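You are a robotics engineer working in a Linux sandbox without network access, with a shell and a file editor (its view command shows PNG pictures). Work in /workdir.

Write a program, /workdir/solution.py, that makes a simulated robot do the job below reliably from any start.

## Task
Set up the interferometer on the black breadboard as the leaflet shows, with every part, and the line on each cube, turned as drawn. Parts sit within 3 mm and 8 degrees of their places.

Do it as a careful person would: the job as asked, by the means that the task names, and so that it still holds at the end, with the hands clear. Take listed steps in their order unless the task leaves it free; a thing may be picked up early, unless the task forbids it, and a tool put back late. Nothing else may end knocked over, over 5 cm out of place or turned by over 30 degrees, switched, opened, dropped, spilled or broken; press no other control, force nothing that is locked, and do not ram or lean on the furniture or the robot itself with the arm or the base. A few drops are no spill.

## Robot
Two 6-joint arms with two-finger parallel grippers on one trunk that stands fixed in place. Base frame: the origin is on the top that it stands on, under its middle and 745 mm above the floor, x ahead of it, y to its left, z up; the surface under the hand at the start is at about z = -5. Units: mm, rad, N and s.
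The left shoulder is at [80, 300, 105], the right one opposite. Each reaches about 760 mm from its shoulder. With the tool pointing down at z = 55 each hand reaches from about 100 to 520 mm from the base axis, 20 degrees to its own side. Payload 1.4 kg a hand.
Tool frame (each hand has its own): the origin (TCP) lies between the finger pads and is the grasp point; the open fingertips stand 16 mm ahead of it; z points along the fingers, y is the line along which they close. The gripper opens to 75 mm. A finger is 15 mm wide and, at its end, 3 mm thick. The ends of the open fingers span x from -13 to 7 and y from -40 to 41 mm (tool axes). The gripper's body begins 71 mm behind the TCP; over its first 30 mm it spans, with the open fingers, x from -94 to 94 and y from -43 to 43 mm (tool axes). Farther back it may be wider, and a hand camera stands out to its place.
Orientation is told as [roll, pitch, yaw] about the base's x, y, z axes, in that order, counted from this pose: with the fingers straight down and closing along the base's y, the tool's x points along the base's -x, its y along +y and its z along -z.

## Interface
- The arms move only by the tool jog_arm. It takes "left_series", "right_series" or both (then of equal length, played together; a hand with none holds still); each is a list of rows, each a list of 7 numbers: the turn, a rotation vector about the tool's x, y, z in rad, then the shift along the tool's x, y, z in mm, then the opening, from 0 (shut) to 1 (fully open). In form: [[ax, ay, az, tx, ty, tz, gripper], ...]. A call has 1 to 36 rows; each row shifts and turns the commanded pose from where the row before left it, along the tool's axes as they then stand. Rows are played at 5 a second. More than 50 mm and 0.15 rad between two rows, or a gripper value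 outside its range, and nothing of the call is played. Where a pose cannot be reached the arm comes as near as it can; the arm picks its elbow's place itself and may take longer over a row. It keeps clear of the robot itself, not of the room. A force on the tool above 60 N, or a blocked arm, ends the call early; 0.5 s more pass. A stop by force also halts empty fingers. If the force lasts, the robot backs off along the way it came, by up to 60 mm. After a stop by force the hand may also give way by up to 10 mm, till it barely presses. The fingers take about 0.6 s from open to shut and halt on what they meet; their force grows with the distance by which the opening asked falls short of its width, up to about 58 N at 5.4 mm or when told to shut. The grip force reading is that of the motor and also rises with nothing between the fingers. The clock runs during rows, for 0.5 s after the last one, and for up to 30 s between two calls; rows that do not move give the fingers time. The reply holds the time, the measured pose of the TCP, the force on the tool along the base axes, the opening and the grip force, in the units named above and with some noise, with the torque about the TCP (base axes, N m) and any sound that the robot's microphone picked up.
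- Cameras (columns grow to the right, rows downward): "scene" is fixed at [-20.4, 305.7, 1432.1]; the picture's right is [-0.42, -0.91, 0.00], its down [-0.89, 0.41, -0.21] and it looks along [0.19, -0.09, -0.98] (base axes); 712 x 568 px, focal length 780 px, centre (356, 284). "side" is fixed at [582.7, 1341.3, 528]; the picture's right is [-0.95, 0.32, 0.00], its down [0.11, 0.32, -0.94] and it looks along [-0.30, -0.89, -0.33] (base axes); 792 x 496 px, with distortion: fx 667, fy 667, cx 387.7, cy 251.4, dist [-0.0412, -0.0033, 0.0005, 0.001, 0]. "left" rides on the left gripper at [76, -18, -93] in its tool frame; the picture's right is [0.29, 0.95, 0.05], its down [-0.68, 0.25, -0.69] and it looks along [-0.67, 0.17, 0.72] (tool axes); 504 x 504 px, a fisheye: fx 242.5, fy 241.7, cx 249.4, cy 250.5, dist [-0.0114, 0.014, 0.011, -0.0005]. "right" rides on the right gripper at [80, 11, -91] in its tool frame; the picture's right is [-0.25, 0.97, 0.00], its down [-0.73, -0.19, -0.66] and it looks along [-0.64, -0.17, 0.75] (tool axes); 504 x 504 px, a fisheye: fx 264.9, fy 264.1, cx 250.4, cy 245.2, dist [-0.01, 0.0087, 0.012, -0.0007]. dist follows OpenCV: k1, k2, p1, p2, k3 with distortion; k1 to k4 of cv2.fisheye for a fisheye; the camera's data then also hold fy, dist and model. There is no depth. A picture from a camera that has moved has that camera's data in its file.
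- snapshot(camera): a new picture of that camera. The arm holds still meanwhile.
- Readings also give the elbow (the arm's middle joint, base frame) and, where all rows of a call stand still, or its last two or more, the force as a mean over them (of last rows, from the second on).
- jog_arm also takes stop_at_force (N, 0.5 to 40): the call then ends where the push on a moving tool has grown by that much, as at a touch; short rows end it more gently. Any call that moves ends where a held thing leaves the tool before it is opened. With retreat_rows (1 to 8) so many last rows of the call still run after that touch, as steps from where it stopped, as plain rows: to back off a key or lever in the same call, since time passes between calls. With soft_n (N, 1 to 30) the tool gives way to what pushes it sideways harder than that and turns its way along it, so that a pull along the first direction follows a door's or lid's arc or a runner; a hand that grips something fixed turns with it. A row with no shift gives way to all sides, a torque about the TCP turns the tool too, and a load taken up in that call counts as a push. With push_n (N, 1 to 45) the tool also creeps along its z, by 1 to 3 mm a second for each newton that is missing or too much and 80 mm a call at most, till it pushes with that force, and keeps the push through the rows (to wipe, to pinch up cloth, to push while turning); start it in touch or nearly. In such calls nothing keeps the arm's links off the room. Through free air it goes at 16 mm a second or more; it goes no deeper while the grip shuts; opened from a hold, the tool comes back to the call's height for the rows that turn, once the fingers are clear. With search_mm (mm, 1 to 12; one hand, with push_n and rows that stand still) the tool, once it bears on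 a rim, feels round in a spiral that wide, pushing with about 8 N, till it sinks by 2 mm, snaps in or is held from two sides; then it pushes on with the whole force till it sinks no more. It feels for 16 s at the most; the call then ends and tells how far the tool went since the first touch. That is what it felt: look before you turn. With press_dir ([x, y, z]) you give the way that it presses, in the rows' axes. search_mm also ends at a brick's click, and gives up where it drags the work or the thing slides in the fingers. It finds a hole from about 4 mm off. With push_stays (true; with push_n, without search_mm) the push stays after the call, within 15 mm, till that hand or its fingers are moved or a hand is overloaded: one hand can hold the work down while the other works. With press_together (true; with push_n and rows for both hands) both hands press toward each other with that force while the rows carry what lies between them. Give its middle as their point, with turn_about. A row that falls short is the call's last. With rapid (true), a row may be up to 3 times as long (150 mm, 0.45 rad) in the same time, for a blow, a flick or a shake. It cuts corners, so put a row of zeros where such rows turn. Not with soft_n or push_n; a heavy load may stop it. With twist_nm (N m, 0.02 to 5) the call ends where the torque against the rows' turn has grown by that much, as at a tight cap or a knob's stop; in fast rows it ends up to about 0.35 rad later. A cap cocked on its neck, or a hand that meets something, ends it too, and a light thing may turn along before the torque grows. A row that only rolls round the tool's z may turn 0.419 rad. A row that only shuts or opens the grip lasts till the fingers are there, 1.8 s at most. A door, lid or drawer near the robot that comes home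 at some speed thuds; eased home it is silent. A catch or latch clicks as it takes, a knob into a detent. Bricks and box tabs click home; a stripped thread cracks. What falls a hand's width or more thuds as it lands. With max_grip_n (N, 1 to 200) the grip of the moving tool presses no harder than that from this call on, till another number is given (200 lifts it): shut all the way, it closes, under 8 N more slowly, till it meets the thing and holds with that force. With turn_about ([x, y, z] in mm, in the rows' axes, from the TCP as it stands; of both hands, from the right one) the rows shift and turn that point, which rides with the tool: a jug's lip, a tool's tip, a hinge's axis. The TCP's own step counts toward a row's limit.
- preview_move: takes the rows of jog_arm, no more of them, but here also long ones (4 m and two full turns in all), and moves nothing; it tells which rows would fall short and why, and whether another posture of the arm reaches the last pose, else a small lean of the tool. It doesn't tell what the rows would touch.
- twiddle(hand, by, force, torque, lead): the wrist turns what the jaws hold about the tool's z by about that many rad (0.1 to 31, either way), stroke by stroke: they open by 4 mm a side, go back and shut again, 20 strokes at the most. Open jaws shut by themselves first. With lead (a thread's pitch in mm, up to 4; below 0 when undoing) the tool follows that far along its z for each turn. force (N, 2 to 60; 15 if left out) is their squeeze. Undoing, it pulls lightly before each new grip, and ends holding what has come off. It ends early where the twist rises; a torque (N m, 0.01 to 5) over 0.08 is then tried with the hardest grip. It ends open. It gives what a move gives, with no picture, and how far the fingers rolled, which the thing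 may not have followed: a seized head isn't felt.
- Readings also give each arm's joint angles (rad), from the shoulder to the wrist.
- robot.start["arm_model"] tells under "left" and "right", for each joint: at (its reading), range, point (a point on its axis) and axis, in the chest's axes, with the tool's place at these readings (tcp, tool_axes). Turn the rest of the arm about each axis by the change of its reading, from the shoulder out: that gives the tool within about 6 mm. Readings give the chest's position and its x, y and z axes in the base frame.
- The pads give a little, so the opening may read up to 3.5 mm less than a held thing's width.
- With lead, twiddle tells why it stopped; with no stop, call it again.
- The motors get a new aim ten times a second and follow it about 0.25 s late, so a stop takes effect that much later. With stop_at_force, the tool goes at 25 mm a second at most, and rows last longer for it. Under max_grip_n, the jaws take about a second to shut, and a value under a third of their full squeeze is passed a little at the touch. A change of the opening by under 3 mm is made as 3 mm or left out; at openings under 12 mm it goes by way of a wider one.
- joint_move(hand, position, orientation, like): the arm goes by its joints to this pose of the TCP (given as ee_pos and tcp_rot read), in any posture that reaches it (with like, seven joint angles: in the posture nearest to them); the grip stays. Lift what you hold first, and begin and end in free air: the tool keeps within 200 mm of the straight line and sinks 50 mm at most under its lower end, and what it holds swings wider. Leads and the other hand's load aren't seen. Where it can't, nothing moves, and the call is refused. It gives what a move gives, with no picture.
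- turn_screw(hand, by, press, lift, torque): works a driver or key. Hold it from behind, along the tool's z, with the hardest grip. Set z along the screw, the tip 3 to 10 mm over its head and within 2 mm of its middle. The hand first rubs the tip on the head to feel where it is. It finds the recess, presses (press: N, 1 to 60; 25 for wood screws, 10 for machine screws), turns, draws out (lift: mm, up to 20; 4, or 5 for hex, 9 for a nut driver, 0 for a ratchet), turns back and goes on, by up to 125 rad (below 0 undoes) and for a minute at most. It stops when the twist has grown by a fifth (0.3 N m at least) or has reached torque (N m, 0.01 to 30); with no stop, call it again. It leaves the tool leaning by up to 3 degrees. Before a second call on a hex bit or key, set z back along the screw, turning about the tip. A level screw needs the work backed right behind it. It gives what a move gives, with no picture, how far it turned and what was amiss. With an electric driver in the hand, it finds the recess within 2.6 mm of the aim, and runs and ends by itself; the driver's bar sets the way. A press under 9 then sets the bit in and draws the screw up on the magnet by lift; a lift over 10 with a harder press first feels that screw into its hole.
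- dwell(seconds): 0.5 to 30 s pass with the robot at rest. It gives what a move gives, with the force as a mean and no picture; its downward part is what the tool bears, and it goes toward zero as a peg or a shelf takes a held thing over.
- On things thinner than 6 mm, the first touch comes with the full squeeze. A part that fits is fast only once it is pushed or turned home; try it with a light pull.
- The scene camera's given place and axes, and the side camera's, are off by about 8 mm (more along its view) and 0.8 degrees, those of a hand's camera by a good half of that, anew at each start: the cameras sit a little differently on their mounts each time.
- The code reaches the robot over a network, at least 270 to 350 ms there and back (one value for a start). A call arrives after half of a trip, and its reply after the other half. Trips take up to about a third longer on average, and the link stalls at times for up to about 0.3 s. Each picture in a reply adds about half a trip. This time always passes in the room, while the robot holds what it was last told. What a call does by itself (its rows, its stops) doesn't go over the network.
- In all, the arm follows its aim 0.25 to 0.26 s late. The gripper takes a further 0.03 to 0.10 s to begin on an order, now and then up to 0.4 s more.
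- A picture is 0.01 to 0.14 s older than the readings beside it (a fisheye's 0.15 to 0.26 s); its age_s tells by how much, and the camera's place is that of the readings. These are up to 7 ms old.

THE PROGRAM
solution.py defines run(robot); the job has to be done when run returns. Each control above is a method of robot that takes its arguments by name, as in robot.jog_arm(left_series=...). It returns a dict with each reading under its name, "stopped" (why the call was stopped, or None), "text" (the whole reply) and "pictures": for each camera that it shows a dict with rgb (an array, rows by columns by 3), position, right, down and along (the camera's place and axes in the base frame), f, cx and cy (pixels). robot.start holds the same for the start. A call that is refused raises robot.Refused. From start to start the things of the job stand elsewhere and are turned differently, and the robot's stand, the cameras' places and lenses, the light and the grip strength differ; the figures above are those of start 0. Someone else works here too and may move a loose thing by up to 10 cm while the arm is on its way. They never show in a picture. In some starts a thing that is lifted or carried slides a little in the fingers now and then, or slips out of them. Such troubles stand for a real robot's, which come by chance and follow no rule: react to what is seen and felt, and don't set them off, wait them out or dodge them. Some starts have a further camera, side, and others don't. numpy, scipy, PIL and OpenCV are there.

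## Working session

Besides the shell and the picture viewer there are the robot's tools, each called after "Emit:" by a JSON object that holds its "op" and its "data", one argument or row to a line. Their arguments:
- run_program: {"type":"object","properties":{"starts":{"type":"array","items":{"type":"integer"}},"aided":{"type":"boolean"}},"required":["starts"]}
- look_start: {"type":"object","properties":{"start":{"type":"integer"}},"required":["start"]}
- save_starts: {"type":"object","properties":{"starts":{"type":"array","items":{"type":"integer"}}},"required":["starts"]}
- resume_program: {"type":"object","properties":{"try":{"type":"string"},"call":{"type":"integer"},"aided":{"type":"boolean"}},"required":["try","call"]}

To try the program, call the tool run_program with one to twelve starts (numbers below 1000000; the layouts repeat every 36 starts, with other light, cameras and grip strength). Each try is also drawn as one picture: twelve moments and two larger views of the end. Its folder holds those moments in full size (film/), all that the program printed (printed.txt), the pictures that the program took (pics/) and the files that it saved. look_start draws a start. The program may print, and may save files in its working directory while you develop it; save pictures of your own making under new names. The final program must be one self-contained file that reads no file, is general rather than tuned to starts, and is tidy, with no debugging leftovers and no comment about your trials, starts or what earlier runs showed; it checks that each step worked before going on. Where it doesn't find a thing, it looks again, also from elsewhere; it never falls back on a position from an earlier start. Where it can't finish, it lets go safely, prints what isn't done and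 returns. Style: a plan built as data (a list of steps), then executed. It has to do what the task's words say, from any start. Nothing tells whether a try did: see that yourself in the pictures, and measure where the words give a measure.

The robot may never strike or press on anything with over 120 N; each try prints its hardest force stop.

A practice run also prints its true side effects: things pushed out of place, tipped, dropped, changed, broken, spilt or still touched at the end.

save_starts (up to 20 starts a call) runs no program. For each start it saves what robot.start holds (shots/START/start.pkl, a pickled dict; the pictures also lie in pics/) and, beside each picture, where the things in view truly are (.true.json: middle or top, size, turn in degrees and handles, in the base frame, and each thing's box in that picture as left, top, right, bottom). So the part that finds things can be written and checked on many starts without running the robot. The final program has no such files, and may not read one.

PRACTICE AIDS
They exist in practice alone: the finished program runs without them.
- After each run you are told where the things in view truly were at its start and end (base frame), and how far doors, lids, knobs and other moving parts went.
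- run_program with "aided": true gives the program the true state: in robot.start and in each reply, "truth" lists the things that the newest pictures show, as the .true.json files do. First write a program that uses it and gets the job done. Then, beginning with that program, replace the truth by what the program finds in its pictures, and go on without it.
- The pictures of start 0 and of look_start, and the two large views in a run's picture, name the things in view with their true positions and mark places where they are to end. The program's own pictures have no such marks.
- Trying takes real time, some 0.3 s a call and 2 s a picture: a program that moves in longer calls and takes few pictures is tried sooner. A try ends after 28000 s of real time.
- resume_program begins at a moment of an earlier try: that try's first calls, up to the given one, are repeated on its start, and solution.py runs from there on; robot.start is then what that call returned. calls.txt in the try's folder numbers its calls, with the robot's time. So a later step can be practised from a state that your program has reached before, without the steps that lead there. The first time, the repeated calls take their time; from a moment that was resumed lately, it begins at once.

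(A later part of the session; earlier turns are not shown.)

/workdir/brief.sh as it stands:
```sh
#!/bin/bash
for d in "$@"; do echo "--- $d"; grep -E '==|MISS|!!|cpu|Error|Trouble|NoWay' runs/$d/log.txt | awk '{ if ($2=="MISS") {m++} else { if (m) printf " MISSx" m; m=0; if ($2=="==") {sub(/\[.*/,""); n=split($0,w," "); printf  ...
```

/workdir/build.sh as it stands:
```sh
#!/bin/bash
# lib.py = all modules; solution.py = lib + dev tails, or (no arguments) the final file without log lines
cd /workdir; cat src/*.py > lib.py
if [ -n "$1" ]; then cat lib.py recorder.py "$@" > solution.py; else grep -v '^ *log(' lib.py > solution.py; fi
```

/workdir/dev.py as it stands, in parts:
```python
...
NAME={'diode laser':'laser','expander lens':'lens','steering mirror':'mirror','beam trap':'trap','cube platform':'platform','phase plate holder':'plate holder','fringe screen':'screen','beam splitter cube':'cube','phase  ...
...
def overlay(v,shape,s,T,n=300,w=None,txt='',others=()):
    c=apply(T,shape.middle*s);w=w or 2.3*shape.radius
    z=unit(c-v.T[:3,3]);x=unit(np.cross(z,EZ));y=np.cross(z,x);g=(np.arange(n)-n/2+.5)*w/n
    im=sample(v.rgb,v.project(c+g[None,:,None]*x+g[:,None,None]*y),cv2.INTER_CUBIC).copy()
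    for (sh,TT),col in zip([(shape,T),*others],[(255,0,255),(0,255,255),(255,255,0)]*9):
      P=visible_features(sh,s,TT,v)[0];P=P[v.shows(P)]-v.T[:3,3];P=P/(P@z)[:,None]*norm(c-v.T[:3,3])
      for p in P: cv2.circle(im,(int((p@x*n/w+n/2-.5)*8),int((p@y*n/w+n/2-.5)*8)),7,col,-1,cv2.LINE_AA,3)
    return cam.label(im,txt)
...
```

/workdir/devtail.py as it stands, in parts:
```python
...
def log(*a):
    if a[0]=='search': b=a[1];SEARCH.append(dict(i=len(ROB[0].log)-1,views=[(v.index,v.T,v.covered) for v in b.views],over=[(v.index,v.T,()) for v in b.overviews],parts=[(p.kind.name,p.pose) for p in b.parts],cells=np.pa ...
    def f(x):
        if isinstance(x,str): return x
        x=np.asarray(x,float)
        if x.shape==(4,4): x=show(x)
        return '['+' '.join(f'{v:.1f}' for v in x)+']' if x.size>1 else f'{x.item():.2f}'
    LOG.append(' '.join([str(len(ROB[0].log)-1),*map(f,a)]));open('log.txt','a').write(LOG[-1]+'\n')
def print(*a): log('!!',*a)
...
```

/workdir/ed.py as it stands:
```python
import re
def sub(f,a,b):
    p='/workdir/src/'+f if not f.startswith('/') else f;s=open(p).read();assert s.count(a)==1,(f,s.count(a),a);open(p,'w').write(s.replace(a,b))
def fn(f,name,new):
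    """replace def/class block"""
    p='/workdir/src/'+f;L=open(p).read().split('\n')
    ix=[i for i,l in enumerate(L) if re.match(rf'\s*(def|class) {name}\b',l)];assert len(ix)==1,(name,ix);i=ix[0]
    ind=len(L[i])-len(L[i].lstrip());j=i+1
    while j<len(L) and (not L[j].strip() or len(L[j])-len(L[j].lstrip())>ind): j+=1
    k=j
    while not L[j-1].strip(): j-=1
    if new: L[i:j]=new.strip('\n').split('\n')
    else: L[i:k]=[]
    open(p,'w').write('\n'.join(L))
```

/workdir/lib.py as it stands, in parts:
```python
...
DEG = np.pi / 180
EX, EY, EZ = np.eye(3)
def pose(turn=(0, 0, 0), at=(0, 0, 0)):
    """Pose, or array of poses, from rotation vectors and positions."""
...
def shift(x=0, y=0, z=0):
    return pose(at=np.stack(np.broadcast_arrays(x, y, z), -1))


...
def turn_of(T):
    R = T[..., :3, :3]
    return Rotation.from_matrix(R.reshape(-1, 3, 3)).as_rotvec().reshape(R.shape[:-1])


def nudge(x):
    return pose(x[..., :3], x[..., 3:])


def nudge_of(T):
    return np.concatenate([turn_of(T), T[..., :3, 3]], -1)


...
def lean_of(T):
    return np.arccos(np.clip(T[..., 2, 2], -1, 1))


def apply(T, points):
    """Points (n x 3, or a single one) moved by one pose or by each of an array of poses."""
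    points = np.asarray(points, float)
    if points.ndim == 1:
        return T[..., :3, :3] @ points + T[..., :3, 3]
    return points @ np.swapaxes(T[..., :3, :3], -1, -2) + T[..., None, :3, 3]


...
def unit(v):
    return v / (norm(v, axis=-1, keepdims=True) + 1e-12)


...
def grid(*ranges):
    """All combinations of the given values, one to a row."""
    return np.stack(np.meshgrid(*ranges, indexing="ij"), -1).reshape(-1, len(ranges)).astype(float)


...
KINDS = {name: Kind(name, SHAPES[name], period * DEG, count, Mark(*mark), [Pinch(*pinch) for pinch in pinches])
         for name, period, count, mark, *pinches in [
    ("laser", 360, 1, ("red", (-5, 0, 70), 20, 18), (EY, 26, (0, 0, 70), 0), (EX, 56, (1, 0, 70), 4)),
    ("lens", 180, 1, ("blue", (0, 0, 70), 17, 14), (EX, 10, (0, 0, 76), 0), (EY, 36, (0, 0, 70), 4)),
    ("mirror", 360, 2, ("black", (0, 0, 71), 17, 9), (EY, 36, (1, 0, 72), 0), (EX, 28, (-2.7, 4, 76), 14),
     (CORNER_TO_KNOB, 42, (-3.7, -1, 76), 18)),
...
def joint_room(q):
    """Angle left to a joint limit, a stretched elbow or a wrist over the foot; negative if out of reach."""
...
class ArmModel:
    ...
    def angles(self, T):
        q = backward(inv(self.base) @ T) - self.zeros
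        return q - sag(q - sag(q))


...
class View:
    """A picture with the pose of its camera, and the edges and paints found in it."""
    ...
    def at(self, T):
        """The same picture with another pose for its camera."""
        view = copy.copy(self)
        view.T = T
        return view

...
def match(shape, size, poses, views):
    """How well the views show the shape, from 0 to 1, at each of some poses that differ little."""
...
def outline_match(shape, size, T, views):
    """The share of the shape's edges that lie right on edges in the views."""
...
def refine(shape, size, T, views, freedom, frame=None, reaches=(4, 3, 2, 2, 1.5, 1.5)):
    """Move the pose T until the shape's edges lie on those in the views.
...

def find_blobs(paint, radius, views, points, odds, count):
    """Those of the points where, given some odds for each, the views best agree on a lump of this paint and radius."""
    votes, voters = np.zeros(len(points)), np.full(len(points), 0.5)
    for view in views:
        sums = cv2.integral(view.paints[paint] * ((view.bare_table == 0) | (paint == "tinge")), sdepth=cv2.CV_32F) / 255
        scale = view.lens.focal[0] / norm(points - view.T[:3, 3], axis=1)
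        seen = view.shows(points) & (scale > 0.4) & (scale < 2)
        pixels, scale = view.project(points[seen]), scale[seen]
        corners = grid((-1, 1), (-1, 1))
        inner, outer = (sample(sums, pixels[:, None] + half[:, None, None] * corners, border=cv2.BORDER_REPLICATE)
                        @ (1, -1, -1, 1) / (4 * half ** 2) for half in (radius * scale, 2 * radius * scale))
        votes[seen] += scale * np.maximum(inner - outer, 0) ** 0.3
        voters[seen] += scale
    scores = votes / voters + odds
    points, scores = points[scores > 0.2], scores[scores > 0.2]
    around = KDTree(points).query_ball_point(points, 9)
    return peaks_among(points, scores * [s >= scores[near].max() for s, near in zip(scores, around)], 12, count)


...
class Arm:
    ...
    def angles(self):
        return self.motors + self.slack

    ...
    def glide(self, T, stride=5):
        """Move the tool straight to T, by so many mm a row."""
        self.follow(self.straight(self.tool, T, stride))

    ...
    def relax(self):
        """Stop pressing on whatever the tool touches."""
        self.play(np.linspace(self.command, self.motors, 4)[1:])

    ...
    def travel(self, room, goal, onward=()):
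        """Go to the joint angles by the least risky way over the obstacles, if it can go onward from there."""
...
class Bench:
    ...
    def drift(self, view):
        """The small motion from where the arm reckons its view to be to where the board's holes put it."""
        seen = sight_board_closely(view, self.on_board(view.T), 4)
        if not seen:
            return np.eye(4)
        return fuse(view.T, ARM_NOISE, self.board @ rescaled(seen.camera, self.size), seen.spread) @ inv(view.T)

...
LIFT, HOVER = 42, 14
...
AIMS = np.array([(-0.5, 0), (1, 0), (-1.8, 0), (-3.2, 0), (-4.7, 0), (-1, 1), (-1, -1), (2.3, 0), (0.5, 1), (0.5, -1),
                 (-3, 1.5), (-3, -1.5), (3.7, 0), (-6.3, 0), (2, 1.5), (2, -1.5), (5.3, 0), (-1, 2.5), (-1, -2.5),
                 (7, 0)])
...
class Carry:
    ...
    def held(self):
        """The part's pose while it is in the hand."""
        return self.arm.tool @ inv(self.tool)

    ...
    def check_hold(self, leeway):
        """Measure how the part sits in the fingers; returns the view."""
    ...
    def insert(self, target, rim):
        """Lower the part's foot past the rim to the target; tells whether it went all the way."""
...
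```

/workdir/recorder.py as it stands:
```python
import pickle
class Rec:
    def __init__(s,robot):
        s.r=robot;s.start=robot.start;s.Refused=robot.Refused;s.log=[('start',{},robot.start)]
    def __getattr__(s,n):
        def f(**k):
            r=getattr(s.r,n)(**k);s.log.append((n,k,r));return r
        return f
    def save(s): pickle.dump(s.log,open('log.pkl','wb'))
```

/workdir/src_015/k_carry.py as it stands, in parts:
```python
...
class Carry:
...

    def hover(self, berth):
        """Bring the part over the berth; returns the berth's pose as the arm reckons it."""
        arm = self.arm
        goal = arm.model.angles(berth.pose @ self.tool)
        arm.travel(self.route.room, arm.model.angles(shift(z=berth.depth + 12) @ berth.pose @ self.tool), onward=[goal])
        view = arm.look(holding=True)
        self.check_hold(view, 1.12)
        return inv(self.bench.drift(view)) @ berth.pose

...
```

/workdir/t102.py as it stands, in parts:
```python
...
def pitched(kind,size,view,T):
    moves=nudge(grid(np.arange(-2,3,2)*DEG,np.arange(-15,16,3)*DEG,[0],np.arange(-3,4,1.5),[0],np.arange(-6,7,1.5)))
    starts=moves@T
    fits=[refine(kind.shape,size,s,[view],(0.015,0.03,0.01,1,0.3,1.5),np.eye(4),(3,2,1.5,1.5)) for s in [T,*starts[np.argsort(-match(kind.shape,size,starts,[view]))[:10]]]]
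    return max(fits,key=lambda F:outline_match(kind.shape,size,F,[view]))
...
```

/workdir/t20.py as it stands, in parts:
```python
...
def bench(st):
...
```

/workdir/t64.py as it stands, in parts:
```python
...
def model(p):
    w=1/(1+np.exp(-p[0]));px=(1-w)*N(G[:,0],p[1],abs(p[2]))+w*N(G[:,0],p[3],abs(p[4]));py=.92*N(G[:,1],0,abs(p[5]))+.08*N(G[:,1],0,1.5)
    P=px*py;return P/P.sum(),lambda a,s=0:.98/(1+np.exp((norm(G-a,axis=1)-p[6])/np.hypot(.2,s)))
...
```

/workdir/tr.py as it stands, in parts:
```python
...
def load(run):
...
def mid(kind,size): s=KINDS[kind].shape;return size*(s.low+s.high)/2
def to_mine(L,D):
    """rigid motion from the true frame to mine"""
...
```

```bash
cd /workdir && cat > t105.py <<'EOF'
from tr import *
from t102 import pitched
from PIL import Image
run='054_start1748'
L,D,arms,tools=load(run);s=D['size'];M,res=to_mine(L,D)
k=KINDS['platform'];ims=[]
print([i for i in range(216,260) if 'truth' in L[i][2]])
for i in range(219,256):
    c=[t for t in L[i][2].get('truth',[]) if NAME.get(t['name'])=='platform' and t['centre'][0]<400]
    if c: print(i,L[i][0],c[0]['centre'],c[0]['yaw'],c[0]['tilt'],c[0]['foot_top_z'],np.round(L[i][2].get('right_contact_force',0),0))
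keep=[]
for d in D['dump']:
    if d['f']!='fit_held' or d['kind']!='platform': continue
    j,T,cov=d['views'][0];p=list(L[j][2]['pictures'].values())[0]
    keep.append((j,p,T,d['fit'],d['args']))
    if j in (224,227,236,307) or 1075<j<1100:
        v=View(p,T,cov);F=pitched(k,s,v,d['fit']);W=d['tools']['right']
        print(j,'score %.2f -> %.2f'%tuple(outline_match(k.shape,s,X,[v]) for X in (d['fit'],F)),nudge_of(inv(d['fit'])@F)/[DEG,DEG,DEG,1,1,1])
        ims.append(overlay(v.at(W@T),k.shape,s,W@d['fit'],400,txt=str(j),others=[(k.shape,W@F)]))
pickle.dump(keep[:30],open('/tmp/keep.pkl','wb'))
ims=ims[:8]
while len(ims)%4: ims.append(0*ims[0])
Image.fromarray(np.vstack([np.hstack(ims[i:i+4]) for i in range(0,len(ims),4)])).save('/tmp/m.png')
EOF
python3 t105.py
```

```text
[216, 217, 218, 219, 220, 221, 222, 223, 224, 225, 226, 227, 228, 229, 230, 231, 232, 233, 234, 235, 236, 237, 238, 239, 240, 241, 242, 243, 244, 245, 246, 247, 248, 249, 250, 251, 252, 253, 254, 255, 256, 257, 258, 259]
219 snapshot [216.0, -165.0, 31.0] 41.0 0 [-1.0, 62.0] 0
220 jog_arm [216.0, -165.0, 31.0] 41.0 0 [-1.0, 62.0] [-0. -0.  2.]
221 jog_arm [216.0, -165.0, 31.0] 41.0 0 [-1.0, 62.0] [ 1. -1.  2.]
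222 jog_arm [215.0, -164.0, 31.0] 40.0 0 [0.0, 62.0] [-1.  0. -0.]
223 jog_arm [217.0, -164.0, 72.0] 40.0 0 [41.0, 104.0] [ 0.  0. -3.]
224 snapshot [217.0, -164.0, 72.0] 40.0 0 [41.0, 104.0] 0
225 preview_move [217.0, -164.0, 72.0] 40.0 0 [41.0, 104.0] 0
226 jog_arm [250.0, 16.0, 92.0] 2.0 3 [60.0, 124.0] [2. 4. 1.]
227 snapshot [250.0, 16.0, 92.0] 2.0 3 [60.0, 124.0] 0
228 jog_arm [250.0, 18.0, 92.0] 2.0 3 [59.0, 124.0] [2. 4. 0.]
229 jog_arm [250.0, 18.0, 84.0] 2.0 3 [52.0, 116.0] [2. 2. 0.]
230 jog_arm [249.0, 20.0, 87.0] 2.0 3 [54.0, 119.0] [1. 1. 0.]
231 jog_arm [250.0, 18.0, 81.0] 2.0 3 [49.0, 113.0] [1. 3. 0.]
232 jog_arm [250.0, 18.0, 86.0] 2.0 3 [54.0, 118.0] [1. 3. 1.]
233 jog_arm [250.0, 19.0, 81.0] 2.0 3 [48.0, 113.0] [3. 4. 6.]
234 jog_arm [250.0, 19.0, 81.0] 2.0 3 [48.0, 113.0] [-1. -0. -0.]
235 jog_arm [250.0, 19.0, 96.0] 2.0 3 [63.0, 128.0] [-1. -2. -3.]
236 snapshot [250.0, 19.0, 96.0] 2.0 3 [63.0, 128.0] 0
237 jog_arm [252.0, 18.0, 91.0] 3.0 3 [59.0, 124.0] [0. 3. 0.]
238 jog_arm [251.0, 19.0, 85.0] 3.0 3 [53.0, 118.0] [-1.  0. -1.]
239 jog_arm [249.0, 17.0, 81.0] 3.0 3 [49.0, 114.0] [3. 6. 2.]
240 jog_arm [250.0, 19.0, 82.0] 3.0 3 [50.0, 114.0] [2. 2. 1.]
241 jog_arm [251.0, 17.0, 82.0] 3.0 3 [50.0, 114.0] [2. 2. 2.]
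242 jog_arm [251.0, 18.0, 81.0] 3.0 3 [48.0, 113.0] [2. 4. 7.]
243 jog_arm [251.0, 18.0, 81.0] 3.0 3 [48.0, 113.0] [-0. -0. -0.]
244 jog_arm [251.0, 18.0, 96.0] 3.0 3 [63.0, 128.0] [-1. -2. -4.]
245 snapshot [251.0, 18.0, 96.0] 3.0 3 [63.0, 128.0] 0
246 jog_arm [248.0, 18.0, 93.0] 3.0 3 [60.0, 126.0] [2. 3. 1.]
247 jog_arm [247.0, 18.0, 85.0] 3.0 3 [52.0, 117.0] [ 0. -1. -1.]
248 jog_arm [245.0, 18.0, 86.0] 3.0 3 [53.0, 118.0] [1. 1. 0.]
249 jog_arm [248.0, 20.0, 88.0] 3.0 3 [55.0, 120.0] [1. 2. 0.]
250 jog_arm [249.0, 18.0, 83.0] 3.0 3 [50.0, 116.0] [2. 2. 0.]
251 jog_arm [247.0, 19.0, 85.0] 3.0 3 [52.0, 117.0] [0. 2. 1.]
252 jog_arm [247.0, 20.0, 81.0] 3.0 4 [48.0, 113.0] [2. 4. 6.]
253 jog_arm [247.0, 20.0, 81.0] 3.0 4 [48.0, 113.0] [-1. -0. -1.]
254 jog_arm [248.0, 20.0, 96.0] 3.0 4 [63.0, 129.0] [-2. -1. -3.]
255 snapshot [248.0, 20.0, 96.0] 3.0 4 [63.0, 129.0] 0
224 score 0.62 -> 0.64 [-0.03 -0.65 -0.41  0.42 -0.07 -0.05]
227 score 0.47 -> 0.53 [ 1.82 -2.98 -0.05  2.93  1.87  0.39]
236 score 0.47 -> 0.53 [ 0.19 -5.07 -0.08  5.82  0.16 -0.2 ]
307 score 0.49 -> 0.56 [ 1.28 -3.99  0.13  3.88  1.35  0.59]
1084 score 0.23 -> 0.28 [-9.54 -2.08 -0.7   2.   -6.48 -4.69]
1087 score 0.26 -> 0.32 [-5.68  3.14 -0.11 -3.2  -3.39 -5.97]
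1096 score 0.25 -> 0.28 [ -8.79  -1.9   -0.48   1.83 -10.1   -6.3 ]
```

View /tmp/m.png

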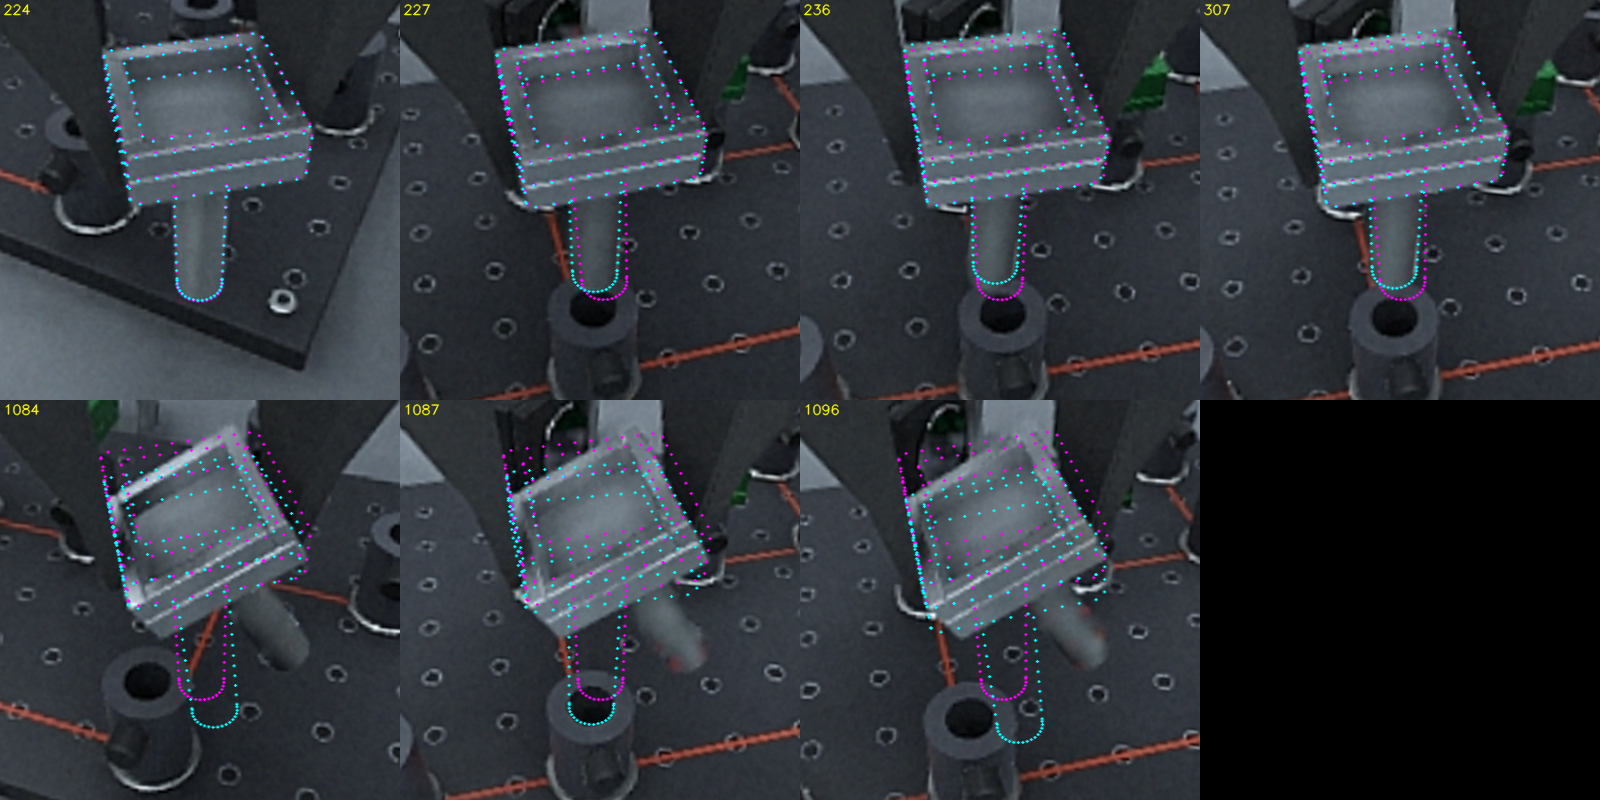

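```bash
cd /workdir && cat > t106.py <<'EOF'
from tr import *
run='054_start1748'
L,D,arms,tools=load(run);s=D['size'];M,res=to_mine(L,D);out=[]
for d in D['dump']:
    if d['f']!='fit_held': continue
    j,T,cov=d['views'][0];h=list(L[j][2]['pictures'])[0];p=L[j][2]['pictures'][h];W=d['tools'][h]
    c=[t for t in L[j][2].get('truth',[]) if NAME.get(t['name'])==d['kind']]
    if not c: continue
    t=min(c,key=lambda t:norm(apply(M,t['centre'])-apply(W@d['fit'],mid(d['kind'],s))))
    if j<400 or j>1200 or (j<1070 and j%4==0): out.append(dict(j=j,kind=d['kind'],p=p,T=T,W=W,fit=d['fit'],args=d['args'],tilt=t['tilt'],c=apply(M,t['centre']),s=s))
pickle.dump(out,open('/tmp/held.pkl','wb'));print([(o['j'],o['kind'][:4],o['tilt']) for o in out])
EOF
python3 t106.py; grep -n "berth\|!!" runs/054_start1748/log.txt | cut -d: -f2 | awk '$1>215 && $1<1230' | tr '\n' ';'; awk '$1>=1050 && $1<1090' runs/054_start1748/log.txt | cut -c1-110; grep -n "def free_berths" -A26 src/i_bench.py | cut -d- -f2-
```

```text
[(168, 'mirr', 0), (171, 'mirr', 1), (192, 'plat', 1), (195, 'plat', 1), (205, 'plat', 2), (224, 'plat', 0), (227, 'plat', 3), (236, 'plat', 3), (245, 'plat', 3), (255, 'plat', 4), (269, 'plat', 4), (275, 'plat', 3), (282, 'plat', 4), (288, 'plat', 4), (295, 'plat', 4), (301, 'plat', 4), (307, 'plat', 3), (317, 'plat', 4), (324, 'plat', 4), (334, 'plat', 4), (340, 'plat', 3), (347, 'plat', 4), (355, 'plat', 7), (364, 'plat', 7), (373, 'plat', 7), (379, 'plat', 7), (389, 'plat', 6), (395, 'plat', 6), (404, 'plat', 7), (428, 'plat', 7), (456, 'plat', 7), (472, 'plat', 7), (480, 'plat', 7), (528, 'plat', 7), (540, 'plat', 7), (568, 'plat', 7), (580, 'plat', 8), (588, 'plat', 8), (604, 'plat', 8), (652, 'plat', 10), (664, 'plat', 9), (712, 'plat', 8), (728, 'plat', 9), (740, 'plat',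 9), (780, 'plat', 10), (804, 'plat', 9), (820, 'plat', 9), (840, 'plat', 9), (860, 'plat', 9), (880, 'plat', 10), (960, 'plat', 11), (968, 'plat', 11), (1233, 'plat', 29), (1236, 'plat', 1), (1246, 'plat', 1), (1266, 'plat', 3), (1269, 'plat', 0), (1286, 'trap', 1), (1289, 'trap', 1), (1296, 'trap', 1), (1323, 'scre', 1), (1326, 'scre', 1), (1351, 'lens', 1), (1354, 'lens', 1), (1374, 'lase', 0), (1377, 'lase', 2), (1398, 'mirr', 2), (1401, 'mirr', 2), (1409, 'mirr', 2), (1416, 'mirr', 1), (1429, 'mirr', 1), (1435, 'mirr', 1), (1442, 'mirr', 1), (1448, 'mirr', 1), (1455, 'mirr', 1), (1461, 'mirr', 1), (1483, 'plat', 1), (1486, 'plat', 0), (1506, 'cube', 1), (1509, 'cube', 2), (1528, 'cube', 0), (1531, 'cube', 1), (1538, 'cube', 3), (1544, 'cube', 3)]
224 berth 0.00 33.52;386 berth 3.00 33.52;565 berth 3.00 33.52;725 berth 3.00 33.52;887 berth 3.00 33.52;1084 berth 0.00 33.52;1192 !! Setback;1073 confirm platform [4.0 1.2 4.0] [0.0 0.0 32.1 111.4 -74.8 3.2]
1073 confirm plate holder [4.4 1.5 4.0] [-0.0 -0.0 -179.3 37.6 12.5 4.0]
1073 confirm mirror [4.7 1.7 3.0] [0.0 0.0 -44.2 -24.7 12.2 4.1]
1073 == platform right 1.88 34.51 -12.00 58.15 [253.0 -119.9 18.0]
1078 look [1.6 1.1] [0.0 0.0 0.3 1.7 -0.8 -0.3]
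1079 down [-0.0 0.2 -0.6 0.2 0.9 0.3]
1082 closed 0.59 [0.0 0.3 -0.5 -0.1 0.4 2.1]
1084 held [1.2 2.3] [0.8 -0.0 0.3 0.2 0.5 0.3] [0.0 -0.2 -0.3]
1084 berth 0.00 33.52
1087 held [2.4 2.6] [0.3 0.0 0.4 0.0 0.2 0.1] [-0.0 -0.0 -0.1]
366:    def free_berths(self, part, room):
        """Where a part may wait for another grip: in a free holder, or on an open stretch of table."""
        berths = []
        if part.has_post:
            for x, y in HOLDERS:
                T = self.board @ pose(at=self.size * np.array([x, y, HOLDER_FLOOR]))
                if all(norm((other.pose - T)[:2, 3]) > 20 for other in self.parts if other is not part):
                    berths.append(Berth(T, self.size * (HOLDER_TOP - HOLDER_FLOOR), 3))
        clear = CELL * cv2.distanceTransform(np.uint8((room.maps[..., 1] == 0) & self.work_area), cv2.DIST_L2, 3)
        roomy = clear > (self.size * part.kind.shape.radius + 15 if part.fallen else 28)
        places, clear = self.places(roomy), clear[roomy]
        reach = np.array([norm(places[:, :2] - arm.foot[:2, 3], axis=1) for arm in self.arms])
        merit = np.minimum(clear, 70) - 0.1 * np.abs(reach - 330).sum(0)
        hemmed_in = ramp(norm(places[:, :2], axis=1), 200, 100) * part.fallen
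        for _ in range(30):
            best = merit.argmax()
            if merit[best] > -np.inf:
                price = 2 if part.kind.name == "cube" else 6 + 100 / clear[best]
                berths.append(Berth(pose(at=places[best]), 0, price + 10 * hemmed_in[best]))
                merit[norm(places - places[best], axis=1) < 50] = -np.inf
        return berths
```

```bash
cd /workdir && cat > t107.py <<'EOF'
from dev import *
H=pickle.load(open('/tmp/held.pkl','rb'))
def pitched(kind,size,view,T,sig=0.03):
    moves=nudge(grid(np.arange(-4,5,2)*DEG,np.arange(-12,13,2)*DEG,[0],np.arange(-1.5,2,1.5),[0],np.arange(-4.5,5,1.5)))
    starts=moves@T
    fits=[refine(kind.shape,size,s,[view],(0.015,sig,0.01,1,0.3,1.5),np.eye(4),(3,2,1.5,1.5)) for s in [T,*starts[np.argsort(-match(kind.shape,size,starts,[view]))[:10]]]]
    return max(fits,key=lambda F:outline_match(kind.shape,size,F,[view]))
for n,o in enumerate(H):
    if 400<o['j']<1200 and n%2: continue
    k=KINDS[o['kind']];s=o['s'];v=View(o['p'],o['T']);W=o['W'];T=o['fit']
    F=pitched(k,s,v,T);sc=[outline_match(k.shape,s,X,[v]) for X in (T,F)]
    away=unit((W@T-W@o['T'])[:3,3]*(1,1,0));d=np.array([away,np.cross(EZ,away),EZ])@(W@F-W@T)[:3,3]
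    print(o['j'],o['kind'][:5],'true',o['tilt'],'fixed %.0f free %.0f'%(lean_of(W@T)/DEG,lean_of(W@F)/DEG),'%.2f x%.2f'%(sc[0],sc[1]/sc[0]),'%.0f %.0f %.0f'%tuple(d))
EOF
python3 t107.py | paste - - 
```

```text
168 mirro true 0 fixed 1 free 1 0.50 x1.08 1 1 1	171 mirro true 1 fixed 2 free 1 0.51 x1.10 1 -0 0
192 plate true 1 fixed 1 free 1 0.42 x1.04 1 0 0	195 plate true 1 fixed 2 free 2 0.44 x1.09 -1 -0 0
205 plate true 2 fixed 0 free 2 0.39 x1.11 2 -0 0	224 platf true 0 fixed 0 free 1 0.62 x1.04 0 0 -0
227 platf true 3 fixed 2 free 3 0.47 x1.12 3 2 0	236 platf true 3 fixed 0 free 5 0.47 x1.13 6 1 -0
245 platf true 3 fixed 0 free 3 0.48 x1.07 3 2 -0	255 platf true 4 fixed 1 free 5 0.47 x1.17 2 2 1
269 platf true 4 fixed 1 free 4 0.47 x1.16 3 2 0	275 platf true 3 fixed 0 free 4 0.49 x1.16 3 3 1
282 platf true 4 fixed 1 free 4 0.48 x1.17 3 2 0	288 platf true 4 fixed 1 free 6 0.48 x1.14 6 2 -0
295 platf true 4 fixed 1 free 4 0.49 x1.16 3 1 0	301 platf true 4 fixed 2 free 5 0.50 x1.15 4 0 1
307 platf true 3 fixed 1 free 4 0.49 x1.16 3 2 0	317 platf true 4 fixed 1 free 4 0.51 x1.12 2 2 1
324 platf true 4 fixed 1 free 4 0.48 x1.16 3 2 1	334 platf true 4 fixed 1 free 4 0.48 x1.15 4 1 1
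340 platf true 3 fixed 0 free 4 0.50 x1.16 2 2 1	347 platf true 4 fixed 1 free 4 0.51 x1.14 3 2 0
355 platf true 7 fixed 3 free 9 0.43 x1.29 8 -0 2	364 platf true 7 fixed 0 free 9 0.46 x1.20 9 1 2
373 platf true 7 fixed 1 free 8 0.45 x1.27 7 1 3	379 platf true 7 fixed 0 free 8 0.45 x1.23 7 2 2
389 platf true 6 fixed 0 free 7 0.43 x1.32 6 3 3	395 platf true 6 fixed 0 free 7 0.43 x1.24 6 3 3
404 platf true 7 fixed 1 free 1 0.43 x1.08 0 -0 1	456 platf true 7 fixed 1 free 7 0.40 x1.47 6 3 3
480 platf true 7 fixed 1 free 7 0.43 x1.31 6 3 3	540 platf true 7 fixed 0 free 8 0.49 x1.11 6 5 2
580 platf true 8 fixed 1 free 8 0.41 x1.36 6 3 3	604 platf true 8 fixed 2 free 8 0.41 x1.25 6 3 3
664 platf true 9 fixed 1 free 9 0.40 x1.28 9 4 -3	728 platf true 9 fixed 0 free 9 0.43 x1.31 9 3 -2
780 platf true 10 fixed 1 free 10 0.47 x1.32 9 3 2	820 platf true 9 fixed 1 free 9 0.44 x1.42 8 3 3
860 platf true 9 fixed 2 free 10 0.47 x1.40 9 3 2	960 platf true 11 fixed 2 free 9 0.47 x1.12 10 1 2
1233 platf true 29 fixed 28 free 28 0.47 x1.12 1 0 -1	1236 platf true 1 fixed 1 free 1 0.52 x1.01 1 0 0
1246 platf true 1 fixed 0 free 1 0.50 x1.03 0 1 0	1266 platf true 3 fixed 3 free 3 0.54 x1.10 2 0 -1
1269 platf true 0 fixed 1 free 0 0.62 x1.07 1 -0 -0	1286 trap true 1 fixed 0 free 0 0.42 x1.03 0 -0 0
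1289 trap true 1 fixed 1 free 1 0.57 x1.02 0 0 0	1296 trap true 1 fixed 0 free 2 0.59 x1.04 -4 0 1
1323 scree true 1 fixed 1 free 2 0.65 x1.05 1 -0 -1	1326 scree true 1 fixed 1 free 2 0.49 x1.06 1 -0 -1
1351 lens true 1 fixed 1 free 1 0.51 x1.04 -0 -0 1	1354 lens true 1 fixed 1 free 4 0.38 x1.08 -4 1 -0
1374 laser true 0 fixed 1 free 2 0.37 x1.09 1 -0 0	1377 laser true 2 fixed 3 free 3 0.35 x1.40 5 -0 -3
1398 mirro true 2 fixed 1 free 0 0.58 x1.01 0 0 0	1401 mirro true 2 fixed 0 free 1 0.53 x1.05 0 -0 -1
1409 mirro true 2 fixed 0 free 1 0.52 x1.02 0 -0 -0	1416 mirro true 1 fixed 1 free 0 0.56 x1.02 0 -0 -0
1429 mirro true 1 fixed 1 free 1 0.54 x1.03 0 -0 -0	1435 mirro true 1 fixed 0 free 1 0.54 x1.02 0 -0 -0
1442 mirro true 1 fixed 0 free 0 0.55 x1.01 -0 -0 -0	1448 mirro true 1 fixed 1 free 0 0.50 x1.02 -0 -0 -0
1455 mirro true 1 fixed 1 free 0 0.52 x1.03 -1 0 -0	1461 mirro true 1 fixed 1 free 1 0.54 x1.00 0 0 -0
1483 plate true 1 fixed 1 free 1 0.54 x1.02 0 -0 -0	1486 plate true 0 fixed 0 free 0 0.53 x1.01 -0 -0 -0
1506 cube true 1 fixed 1 free 2 0.65 x1.04 -0 -0 0	1509 cube true 2 fixed 1 free 2 0.52 x0.98 0 0 0
1528 cube true 0 fixed 1 free 1 0.50 x1.05 -0 -0 -0	1531 cube true 1 fixed 2 free 2 0.44 x1.02 0 -0 -0
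1538 cube true 3 fixed 1 free 4 0.38 x1.01 3 -1 -1	1544 cube true 3 fixed 1 free 4 0.39 x1.10 3 -1 -1
```

```bash
cd /workdir && cat > /tmp/e.py <<'EOF'
from ed import *
sub('g_search.py','''def find_blobs(''','''def fit_pitched(kind, size, view, T):
    """The same for a part that has also pitched between the pads; None unless that suits the view clearly better."""
    starts = nudge(grid(np.arange(-4, 5, 2) * DEG, np.arange(-10, 11, 2) * DEG, [0],
                        (-1.5, 0, 1.5), [0], np.arange(-4.5, 5, 1.5))) @ T
    fits = [refine(kind.shape, size, start, [view], (0.015, 0.03, 0.01, 1, 0.3, 1.5), np.eye(4), (3, 2, 1.5, 1.5))
            for start in [T, *starts[np.argsort(-match(kind.shape, size, starts, [view]))[:10]]]]
    plain, *scores = (outline_match(kind.shape, size, fit, [view]) for fit in [T, *fits])
    return fits[np.argmax(scores)] if max(scores) > 1.1 * plain else None


def find_blobs(''')
fn('k_carry.py','hover','''
    def hover(self, berth):
        """Bring the part over the berth and measure it there; returns the view."""
        arm, over = self.arm, shift(z=berth.depth + HOVER) @ berth.pose
        if norm((self.held - over)[:3, 3]) > 15 or norm(turn_of(inv(self.held) @ over)) > 0.2:
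            arm.travel(self.route.room, arm.model.angles(over @ self.tool), [arm.model.angles(berth.pose @ self.tool)])
        return self.check_hold(0.1)
''')
fn('k_carry.py','put','''
    def try_aim(self, berth, view, aim):
        """Try once to get the part into the berth under this view; tells whether it is in."""
        away = unit((berth.pose - view.T)[:3, 3] * (1, 1, 0))
        target = pose(at=aim @ np.array([away, np.cross(EZ, away)])) @ inv(self.bench.drift(view)) @ berth.pose
        if self.insert(target, berth.depth):
            return True
        log("MISS")
        self.arm.relax()
        self.arm.glide(shift(z=berth.depth + HOVER - (self.held - target)[2, 3]) @ self.arm.tool)
        return False

    def try_pitched(self, berth, view, aim):
        """The same if the part seems to have pitched between the pads; that is believed for this one try."""
        tool, T = self.tool, fit_pitched(self.kind, self.size, view.at(self.arm.model.mount), inv(self.tool))
        if T is None or joint_room(self.arm.model.angles(shift(z=(0, berth.depth + HOVER)) @ berth.pose @ inv(T))).min() < 0:
            return False
        log("pitched", tool @ T)
        self.tool = inv(T)
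        try:
            return self.try_aim(berth, view, aim)
        finally:
            self.tool = tool

    def put(self, berth):
        """Try each aim until the part is in the berth; tells whether it is."""
        for misses, aim in enumerate(AIMS * (1, 1 if self.part.has_post else 0.6)):
            view = self.hover(berth)
            if (misses > 2 and self.try_pitched(berth, view, aim / 4)) or self.try_aim(berth, view, aim):
                return True
        return False
''')
sub('k_carry.py','''        if T is None or joint_room(self.arm.model.angles(shift(z=(0, berth.depth + HOVER)) @ berth.pose @ inv(T))).min() < 0:
''','''        ends = shift(z=(0, berth.depth + HOVER)) @ berth.pose
        if T is None or joint_room(self.arm.model.angles(ends @ inv(T))).min() < 0:
''')
EOF
PYTHONPATH=. python3 /tmp/e.py && ./build.sh devtail.py && python3 -c "import solution" && grep -v '^ *log(' lib.py | awk 'length>120' | wc -l; rm -f runs/054_start1748/log.pkl
```

```text
0
```

Emit:
{"op": "run_program", "data": {
  "starts": [1748,54,1447],
  "aided": true
}}

```text
start 1748: the program ran to its end; ended at 1228 s after 598 calls; force stops 0; side effects: none; picture: runs/055_start1748/film.png
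truly, at the start (base frame, mm): diode laser middle [434.0, 137.0, 41.0], turned -119.0 degrees; expander lens middle [219.0, 366.0, 43.0], turned -158.0 degrees; cube platform middle [216.0, -165.0, 31.0], turned 41.0 degrees; cube platform middle [451.0, -18.0, 31.0], turned 179.0 degrees; steering mirror middle [357.0, -459.0, 43.0], turned 63.0 degrees; steering mirror middle [342.0, -195.0, 43.0], turned -18.0 degrees; phase plate holder middle [204.0, 119.0, 29.0], turned 19.0 degrees; fringe screen middle [330.0, 270.0, 50.0], turned -24.0 degrees; beam trap middle [166.0, -37.0, 41.0], turned 34.0 degrees; beam splitter cube middle [157.0, -164.0, 12.0], turned -3.0 degrees; beam splitter cube middle [346.0, -314.0, 12.0], turned -155.0 degrees; phase plate middle [425.0, -366.0, 27.0], turned 76.0 degrees; post stand middle [330.0, 270.0, 13.0], turned -77.0 degrees; post stand middle [341.0, -256.0, 13.0], turned -89.0 degrees; phase plate stand middle [425.0, -366.0, 7.0], turned -104.0 degrees; objective cell middle [476.0, -469.0, 8.0], turned -114.0 degrees
truly, at the end (base frame, mm): diode laser middle [246.0, 140.0, 58.0], turned -89.0 degrees; expander lens middle [248.0, 79.0, 59.0], turned -179.0 degrees; cube platform middle [249.0, 17.0, 47.0], turned 3.0 degrees; cube platform middle [338.0, -105.0, 47.0], turned -177.0 degrees; steering mirror middle [250.0, -108.0, 59.0], turned 138.0 degrees; steering mirror middle [337.0, 21.0, 59.0], turned -43.0 degrees; phase plate holder middle [336.0, -43.0, 46.0], turned 3.0 degrees; fringe screen middle [339.0, -166.0, 62.0], turned -179.0 degrees; beam trap middle [399.0, -103.0, 57.0], turned -88.0 degrees; beam splitter cube middle [338.0, -105.0, 85.0], turned -87.0 degrees; beam splitter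 cube middle [248.0, 17.0, 85.0], turned -87.0 degrees; phase plate middle [337.0, -43.0, 88.0], turned -178.0 degrees; cage rod middle [259.0, -614.0, 70.0], turned -106.0 degrees; cage rod middle [304.0, -627.0, 70.0], turned -106.0 degrees; lamp puck middle [250.0, -525.0, 15.0], turned -121.0 degrees; cage rod middle [349.0, -640.0, 70.0], turned -106.0 degrees
598 !! All parts are seated as drawn. 598 cpu 209.04 MB 741.16

start 54: the program ran to its end; ended at 1042 s after 503 calls; force stops 0; side effects: none; picture: runs/055_start54/film.png
truly, at the start (base frame, mm): diode laser middle [260.0, -302.0, 37.0], turned 5.0 degrees; expander lens middle [372.0, 257.0, 39.0], turned 13.0 degrees; cube platform middle [108.0, 180.0, 26.0], turned 41.0 degrees; cube platform middle [287.0, 398.0, 26.0], turned -54.0 degrees; steering mirror middle [-42.0, 154.0, 39.0], turned 180.0 degrees; steering mirror middle [400.0, 103.0, 39.0], turned 30.0 degrees; phase plate holder middle [424.0, -323.0, 25.0], turned 70.0 degrees; fringe screen middle [272.0, 327.0, 46.0], turned 120.0 degrees; beam trap middle [380.0, -85.0, 37.0], turned 34.0 degrees; beam splitter cube middle [392.0, 29.0, 7.0], turned 142.0 degrees; beam splitter cube middle [406.0, -35.0, 7.0], turned -50.0 degrees; phase plate middle [345.0, -262.0, 22.0], turned 79.0 degrees; phase plate stand middle [345.0, -262.0, 2.0], turned -101.0 degrees; post stand middle [272.0, 327.0, 8.0], turned -82.0 degrees; target cell middle [289.0, -358.0, 3.0], turned -61.0 degrees; objective cell middle [343.0, -431.0, 3.0], turned -42.0 degrees
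truly, at the end (base frame, mm): diode laser middle [159.0, 226.0, 55.0], turned -85.0 degrees; expander lens middle [165.0, 163.0, 56.0], turned 5.0 degrees; cube platform middle [172.0, 99.0, 43.0], turned -86.0 degrees; cube platform middle [275.0, -20.0, 43.0], turned -174.0 degrees; steering mirror middle [183.0, -32.0, 56.0], turned 140.0 degrees; steering mirror middle [263.0, 110.0, 56.0], turned -39.0 degrees; phase plate holder middle [268.0, 44.0, 42.0], turned -174.0 degrees; fringe screen middle [281.0, -84.0, 59.0], turned -174.0 degrees; beam trap middle [338.0, -14.0, 54.0], turned -84.0 degrees; beam splitter cube middle [171.0, 99.0, 83.0], turned 94.0 degrees; beam splitter cube middle [275.0, -21.0, 83.0], turned 96.0 degrees; phase plate middle [269.0, 44.0, 86.0], turned 6.0 degrees; cage rod middle [276.0, -536.0, 66.0], turned -73.0 degrees; lamp puck middle [169.0, -407.0, 9.0], turned -57.0 degrees; cage rod middle [322.0, -522.0, 66.0], turned -73.0 degrees; cage base middle [287.0, -684.0, 6.0], turned -64.0 degrees
503 !! All parts are seated as drawn. 503 cpu 205.04 MB 699.82

start 1447: the program ran to its end; ended at 1073 s after 554 calls; force stops 0; side effects: none; picture: runs/055_start1447/film.png
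truly, at the start (base frame, mm): diode laser middle [105.0, 60.0, 38.0], turned -110.0 degrees; expander lens middle [377.0, 42.0, 39.0], turned -158.0 degrees; cube platform middle [559.0, 419.0, 27.0], turned 102.0 degrees; cube platform middle [286.0, -121.0, 27.0], turned 159.0 degrees; steering mirror middle [428.0, 441.0, 39.0], turned -23.0 degrees; steering mirror middle [32.0, 442.0, 39.0], turned -28.0 degrees; phase plate holder middle [147.0, -139.0, 26.0], turned -11.0 degrees; fringe screen middle [325.0, 508.0, 46.0], turned -68.0 degrees; beam trap middle [523.0, 503.0, 38.0], turned 0.0 degrees; beam splitter cube middle [142.0, 21.0, 9.0], turned -136.0 degrees; beam splitter cube middle [136.0, 119.0, 9.0], turned 147.0 degrees; phase plate middle [386.0, -103.0, 24.0], turned 79.0 degrees; cage rod middle [268.0, -332.0, 62.0], turned -127.0 degrees; cage rod middle [303.0, -358.0, 62.0], turned -127.0 degrees; cage rod middle [338.0, -384.0, 62.0], turned -127.0 degrees; target cell middle [332.0, -259.0, 6.0], turned -111.0 degrees
truly, at the end (base frame, mm): diode laser middle [224.0, 384.0, 54.0], turned -91.0 degrees; expander lens middle [222.0, 325.0, 56.0], turned 177.0 degrees; cube platform middle [304.0, 142.0, 44.0], turned 88.0 degrees; cube platform middle [221.0, 264.0, 44.0], turned 179.0 degrees; steering mirror middle [217.0, 142.0, 56.0], turned 134.0 degrees; steering mirror middle [308.0, 265.0, 56.0], turned -46.0 degrees; phase plate holder middle [305.0, 202.0, 42.0], turned -2.0 degrees; fringe screen middle [303.0, 82.0, 58.0], turned 179.0 degrees; beam trap middle [364.0, 141.0, 54.0], turned -91.0 degrees; beam splitter cube middle [304.0, 142.0, 81.0], turned -92.0 degrees; beam splitter cube middle [221.0, 264.0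, 81.0], turned -91.0 degrees; phase plate middle [306.0, 202.0, 84.0], turned 178.0 degrees; cage plate middle [174.0, -640.0, 3.0], turned -85.0 degrees; cage plate middle [277.0, -646.0, 3.0], turned -95.0 degrees; cage base middle [290.0, -494.0, 8.0], turned -40.0 degrees; cage rod middle [268.0, -332.0, 62.0], turned -127.0 degrees
554 !! All parts are seated as drawn. 554 cpu 203.58 MB 735.49
```

```bash
cd /workdir && ./build.sh; ./brief.sh $(ls runs | grep ^055); for r in runs/055*; do echo $r; grep pitched $r/log.txt | head -14; done
```

```text
--- 055_start1447
 | 154 platform l 2.36/-18
175 !! Setback: no hand can get at the part.
 | 175 plate-h l 2.26/-18 MISSx1 | 204 trap l 2.30/-36 | 226 screen l 1.36/-18 | 248 lens l 2.17/-6 MISSx11 | 353 laser l 4.69/-6 | 376 mirror l 1.68/-6 MISSx1 | 405 mirror l 3.95/6 | 428 platform l 12.17/-30 | 452 plate l 5.91/-30 | 473 cube l 8.34/0 | 491 cube l 12.83/-12
554 !! All parts are seated as drawn.
554 cpu 203.58 MB 735.49
--- 055_start1748
 | 159 mirror r 1.94/-24 | 181 plate-h r 2.95/-30 MISSx1 | 214 platform r 2.37/-12 MISSx7 | 295 platform r 5.37/-36 | 319 trap r 2.36/0 MISSx1 | 350 screen l 4.62/-24 MISSx1 | 380 screen r 0.45/-24 MISSx1 | 412 lens l 1.60/-6 | 438 laser l 3.46/-12 | 459 mirror r 1.86/-24 | 483 plate r 5.70/-24 MISSx1 | 521 cube r 9.27/0 | 541 cube r 15.69/0
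598 !! All parts are seated as drawn.
598 cpu 209.04 MB 741.16
--- 055_start54
 | 152 platform l 5.08/6 | 174 platform l 5.92/-18 | 196 plate-h r 4.35/-18 | 221 screen l 1.52/-42 | 244 lens l 0.76/-30 | 265 laser r 7.24/-6 | 289 laser l 1.95/-24 | 316 mirror l 0.96/-18 | 343 mirror l 3.04/-12 MISSx2 | 379 trap r 6.19/-18 | 404 cube r 10.51/-12 | 427 cube l 9.77/0 | 449 plate r 4.16/-12
503 !! All parts are seated as drawn.
503 cpu 205.04 MB 699.82
runs/055_start1447
280 pitched [2.7 0.0 0.1 -0.1 4.1 1.0]
318 pitched [5.2 -0.5 0.1 0.6 6.8 1.2]
runs/055_start1748
247 pitched [0.7 -4.6 0.2 3.9 0.8 2.2]
262 pitched [0.9 -4.4 0.2 3.6 1.0 2.2]
284 pitched [0.8 -4.5 0.3 3.6 0.9 2.2]
runs/055_start54
```

```bash
cd /workdir && ./build.sh && python3 -c "import solution" && cp solution.py final_056.py && rm -rf src_056 && cp -r src src_056 && awk 'length>120' solution.py | wc -l && grep -nE "^ *log\(|pickle|truth" solution.py; rm -f runs/055*/log.pkl; diff final_051.py solution.py | grep -c '^[<>]'
```

```text
0
50
```

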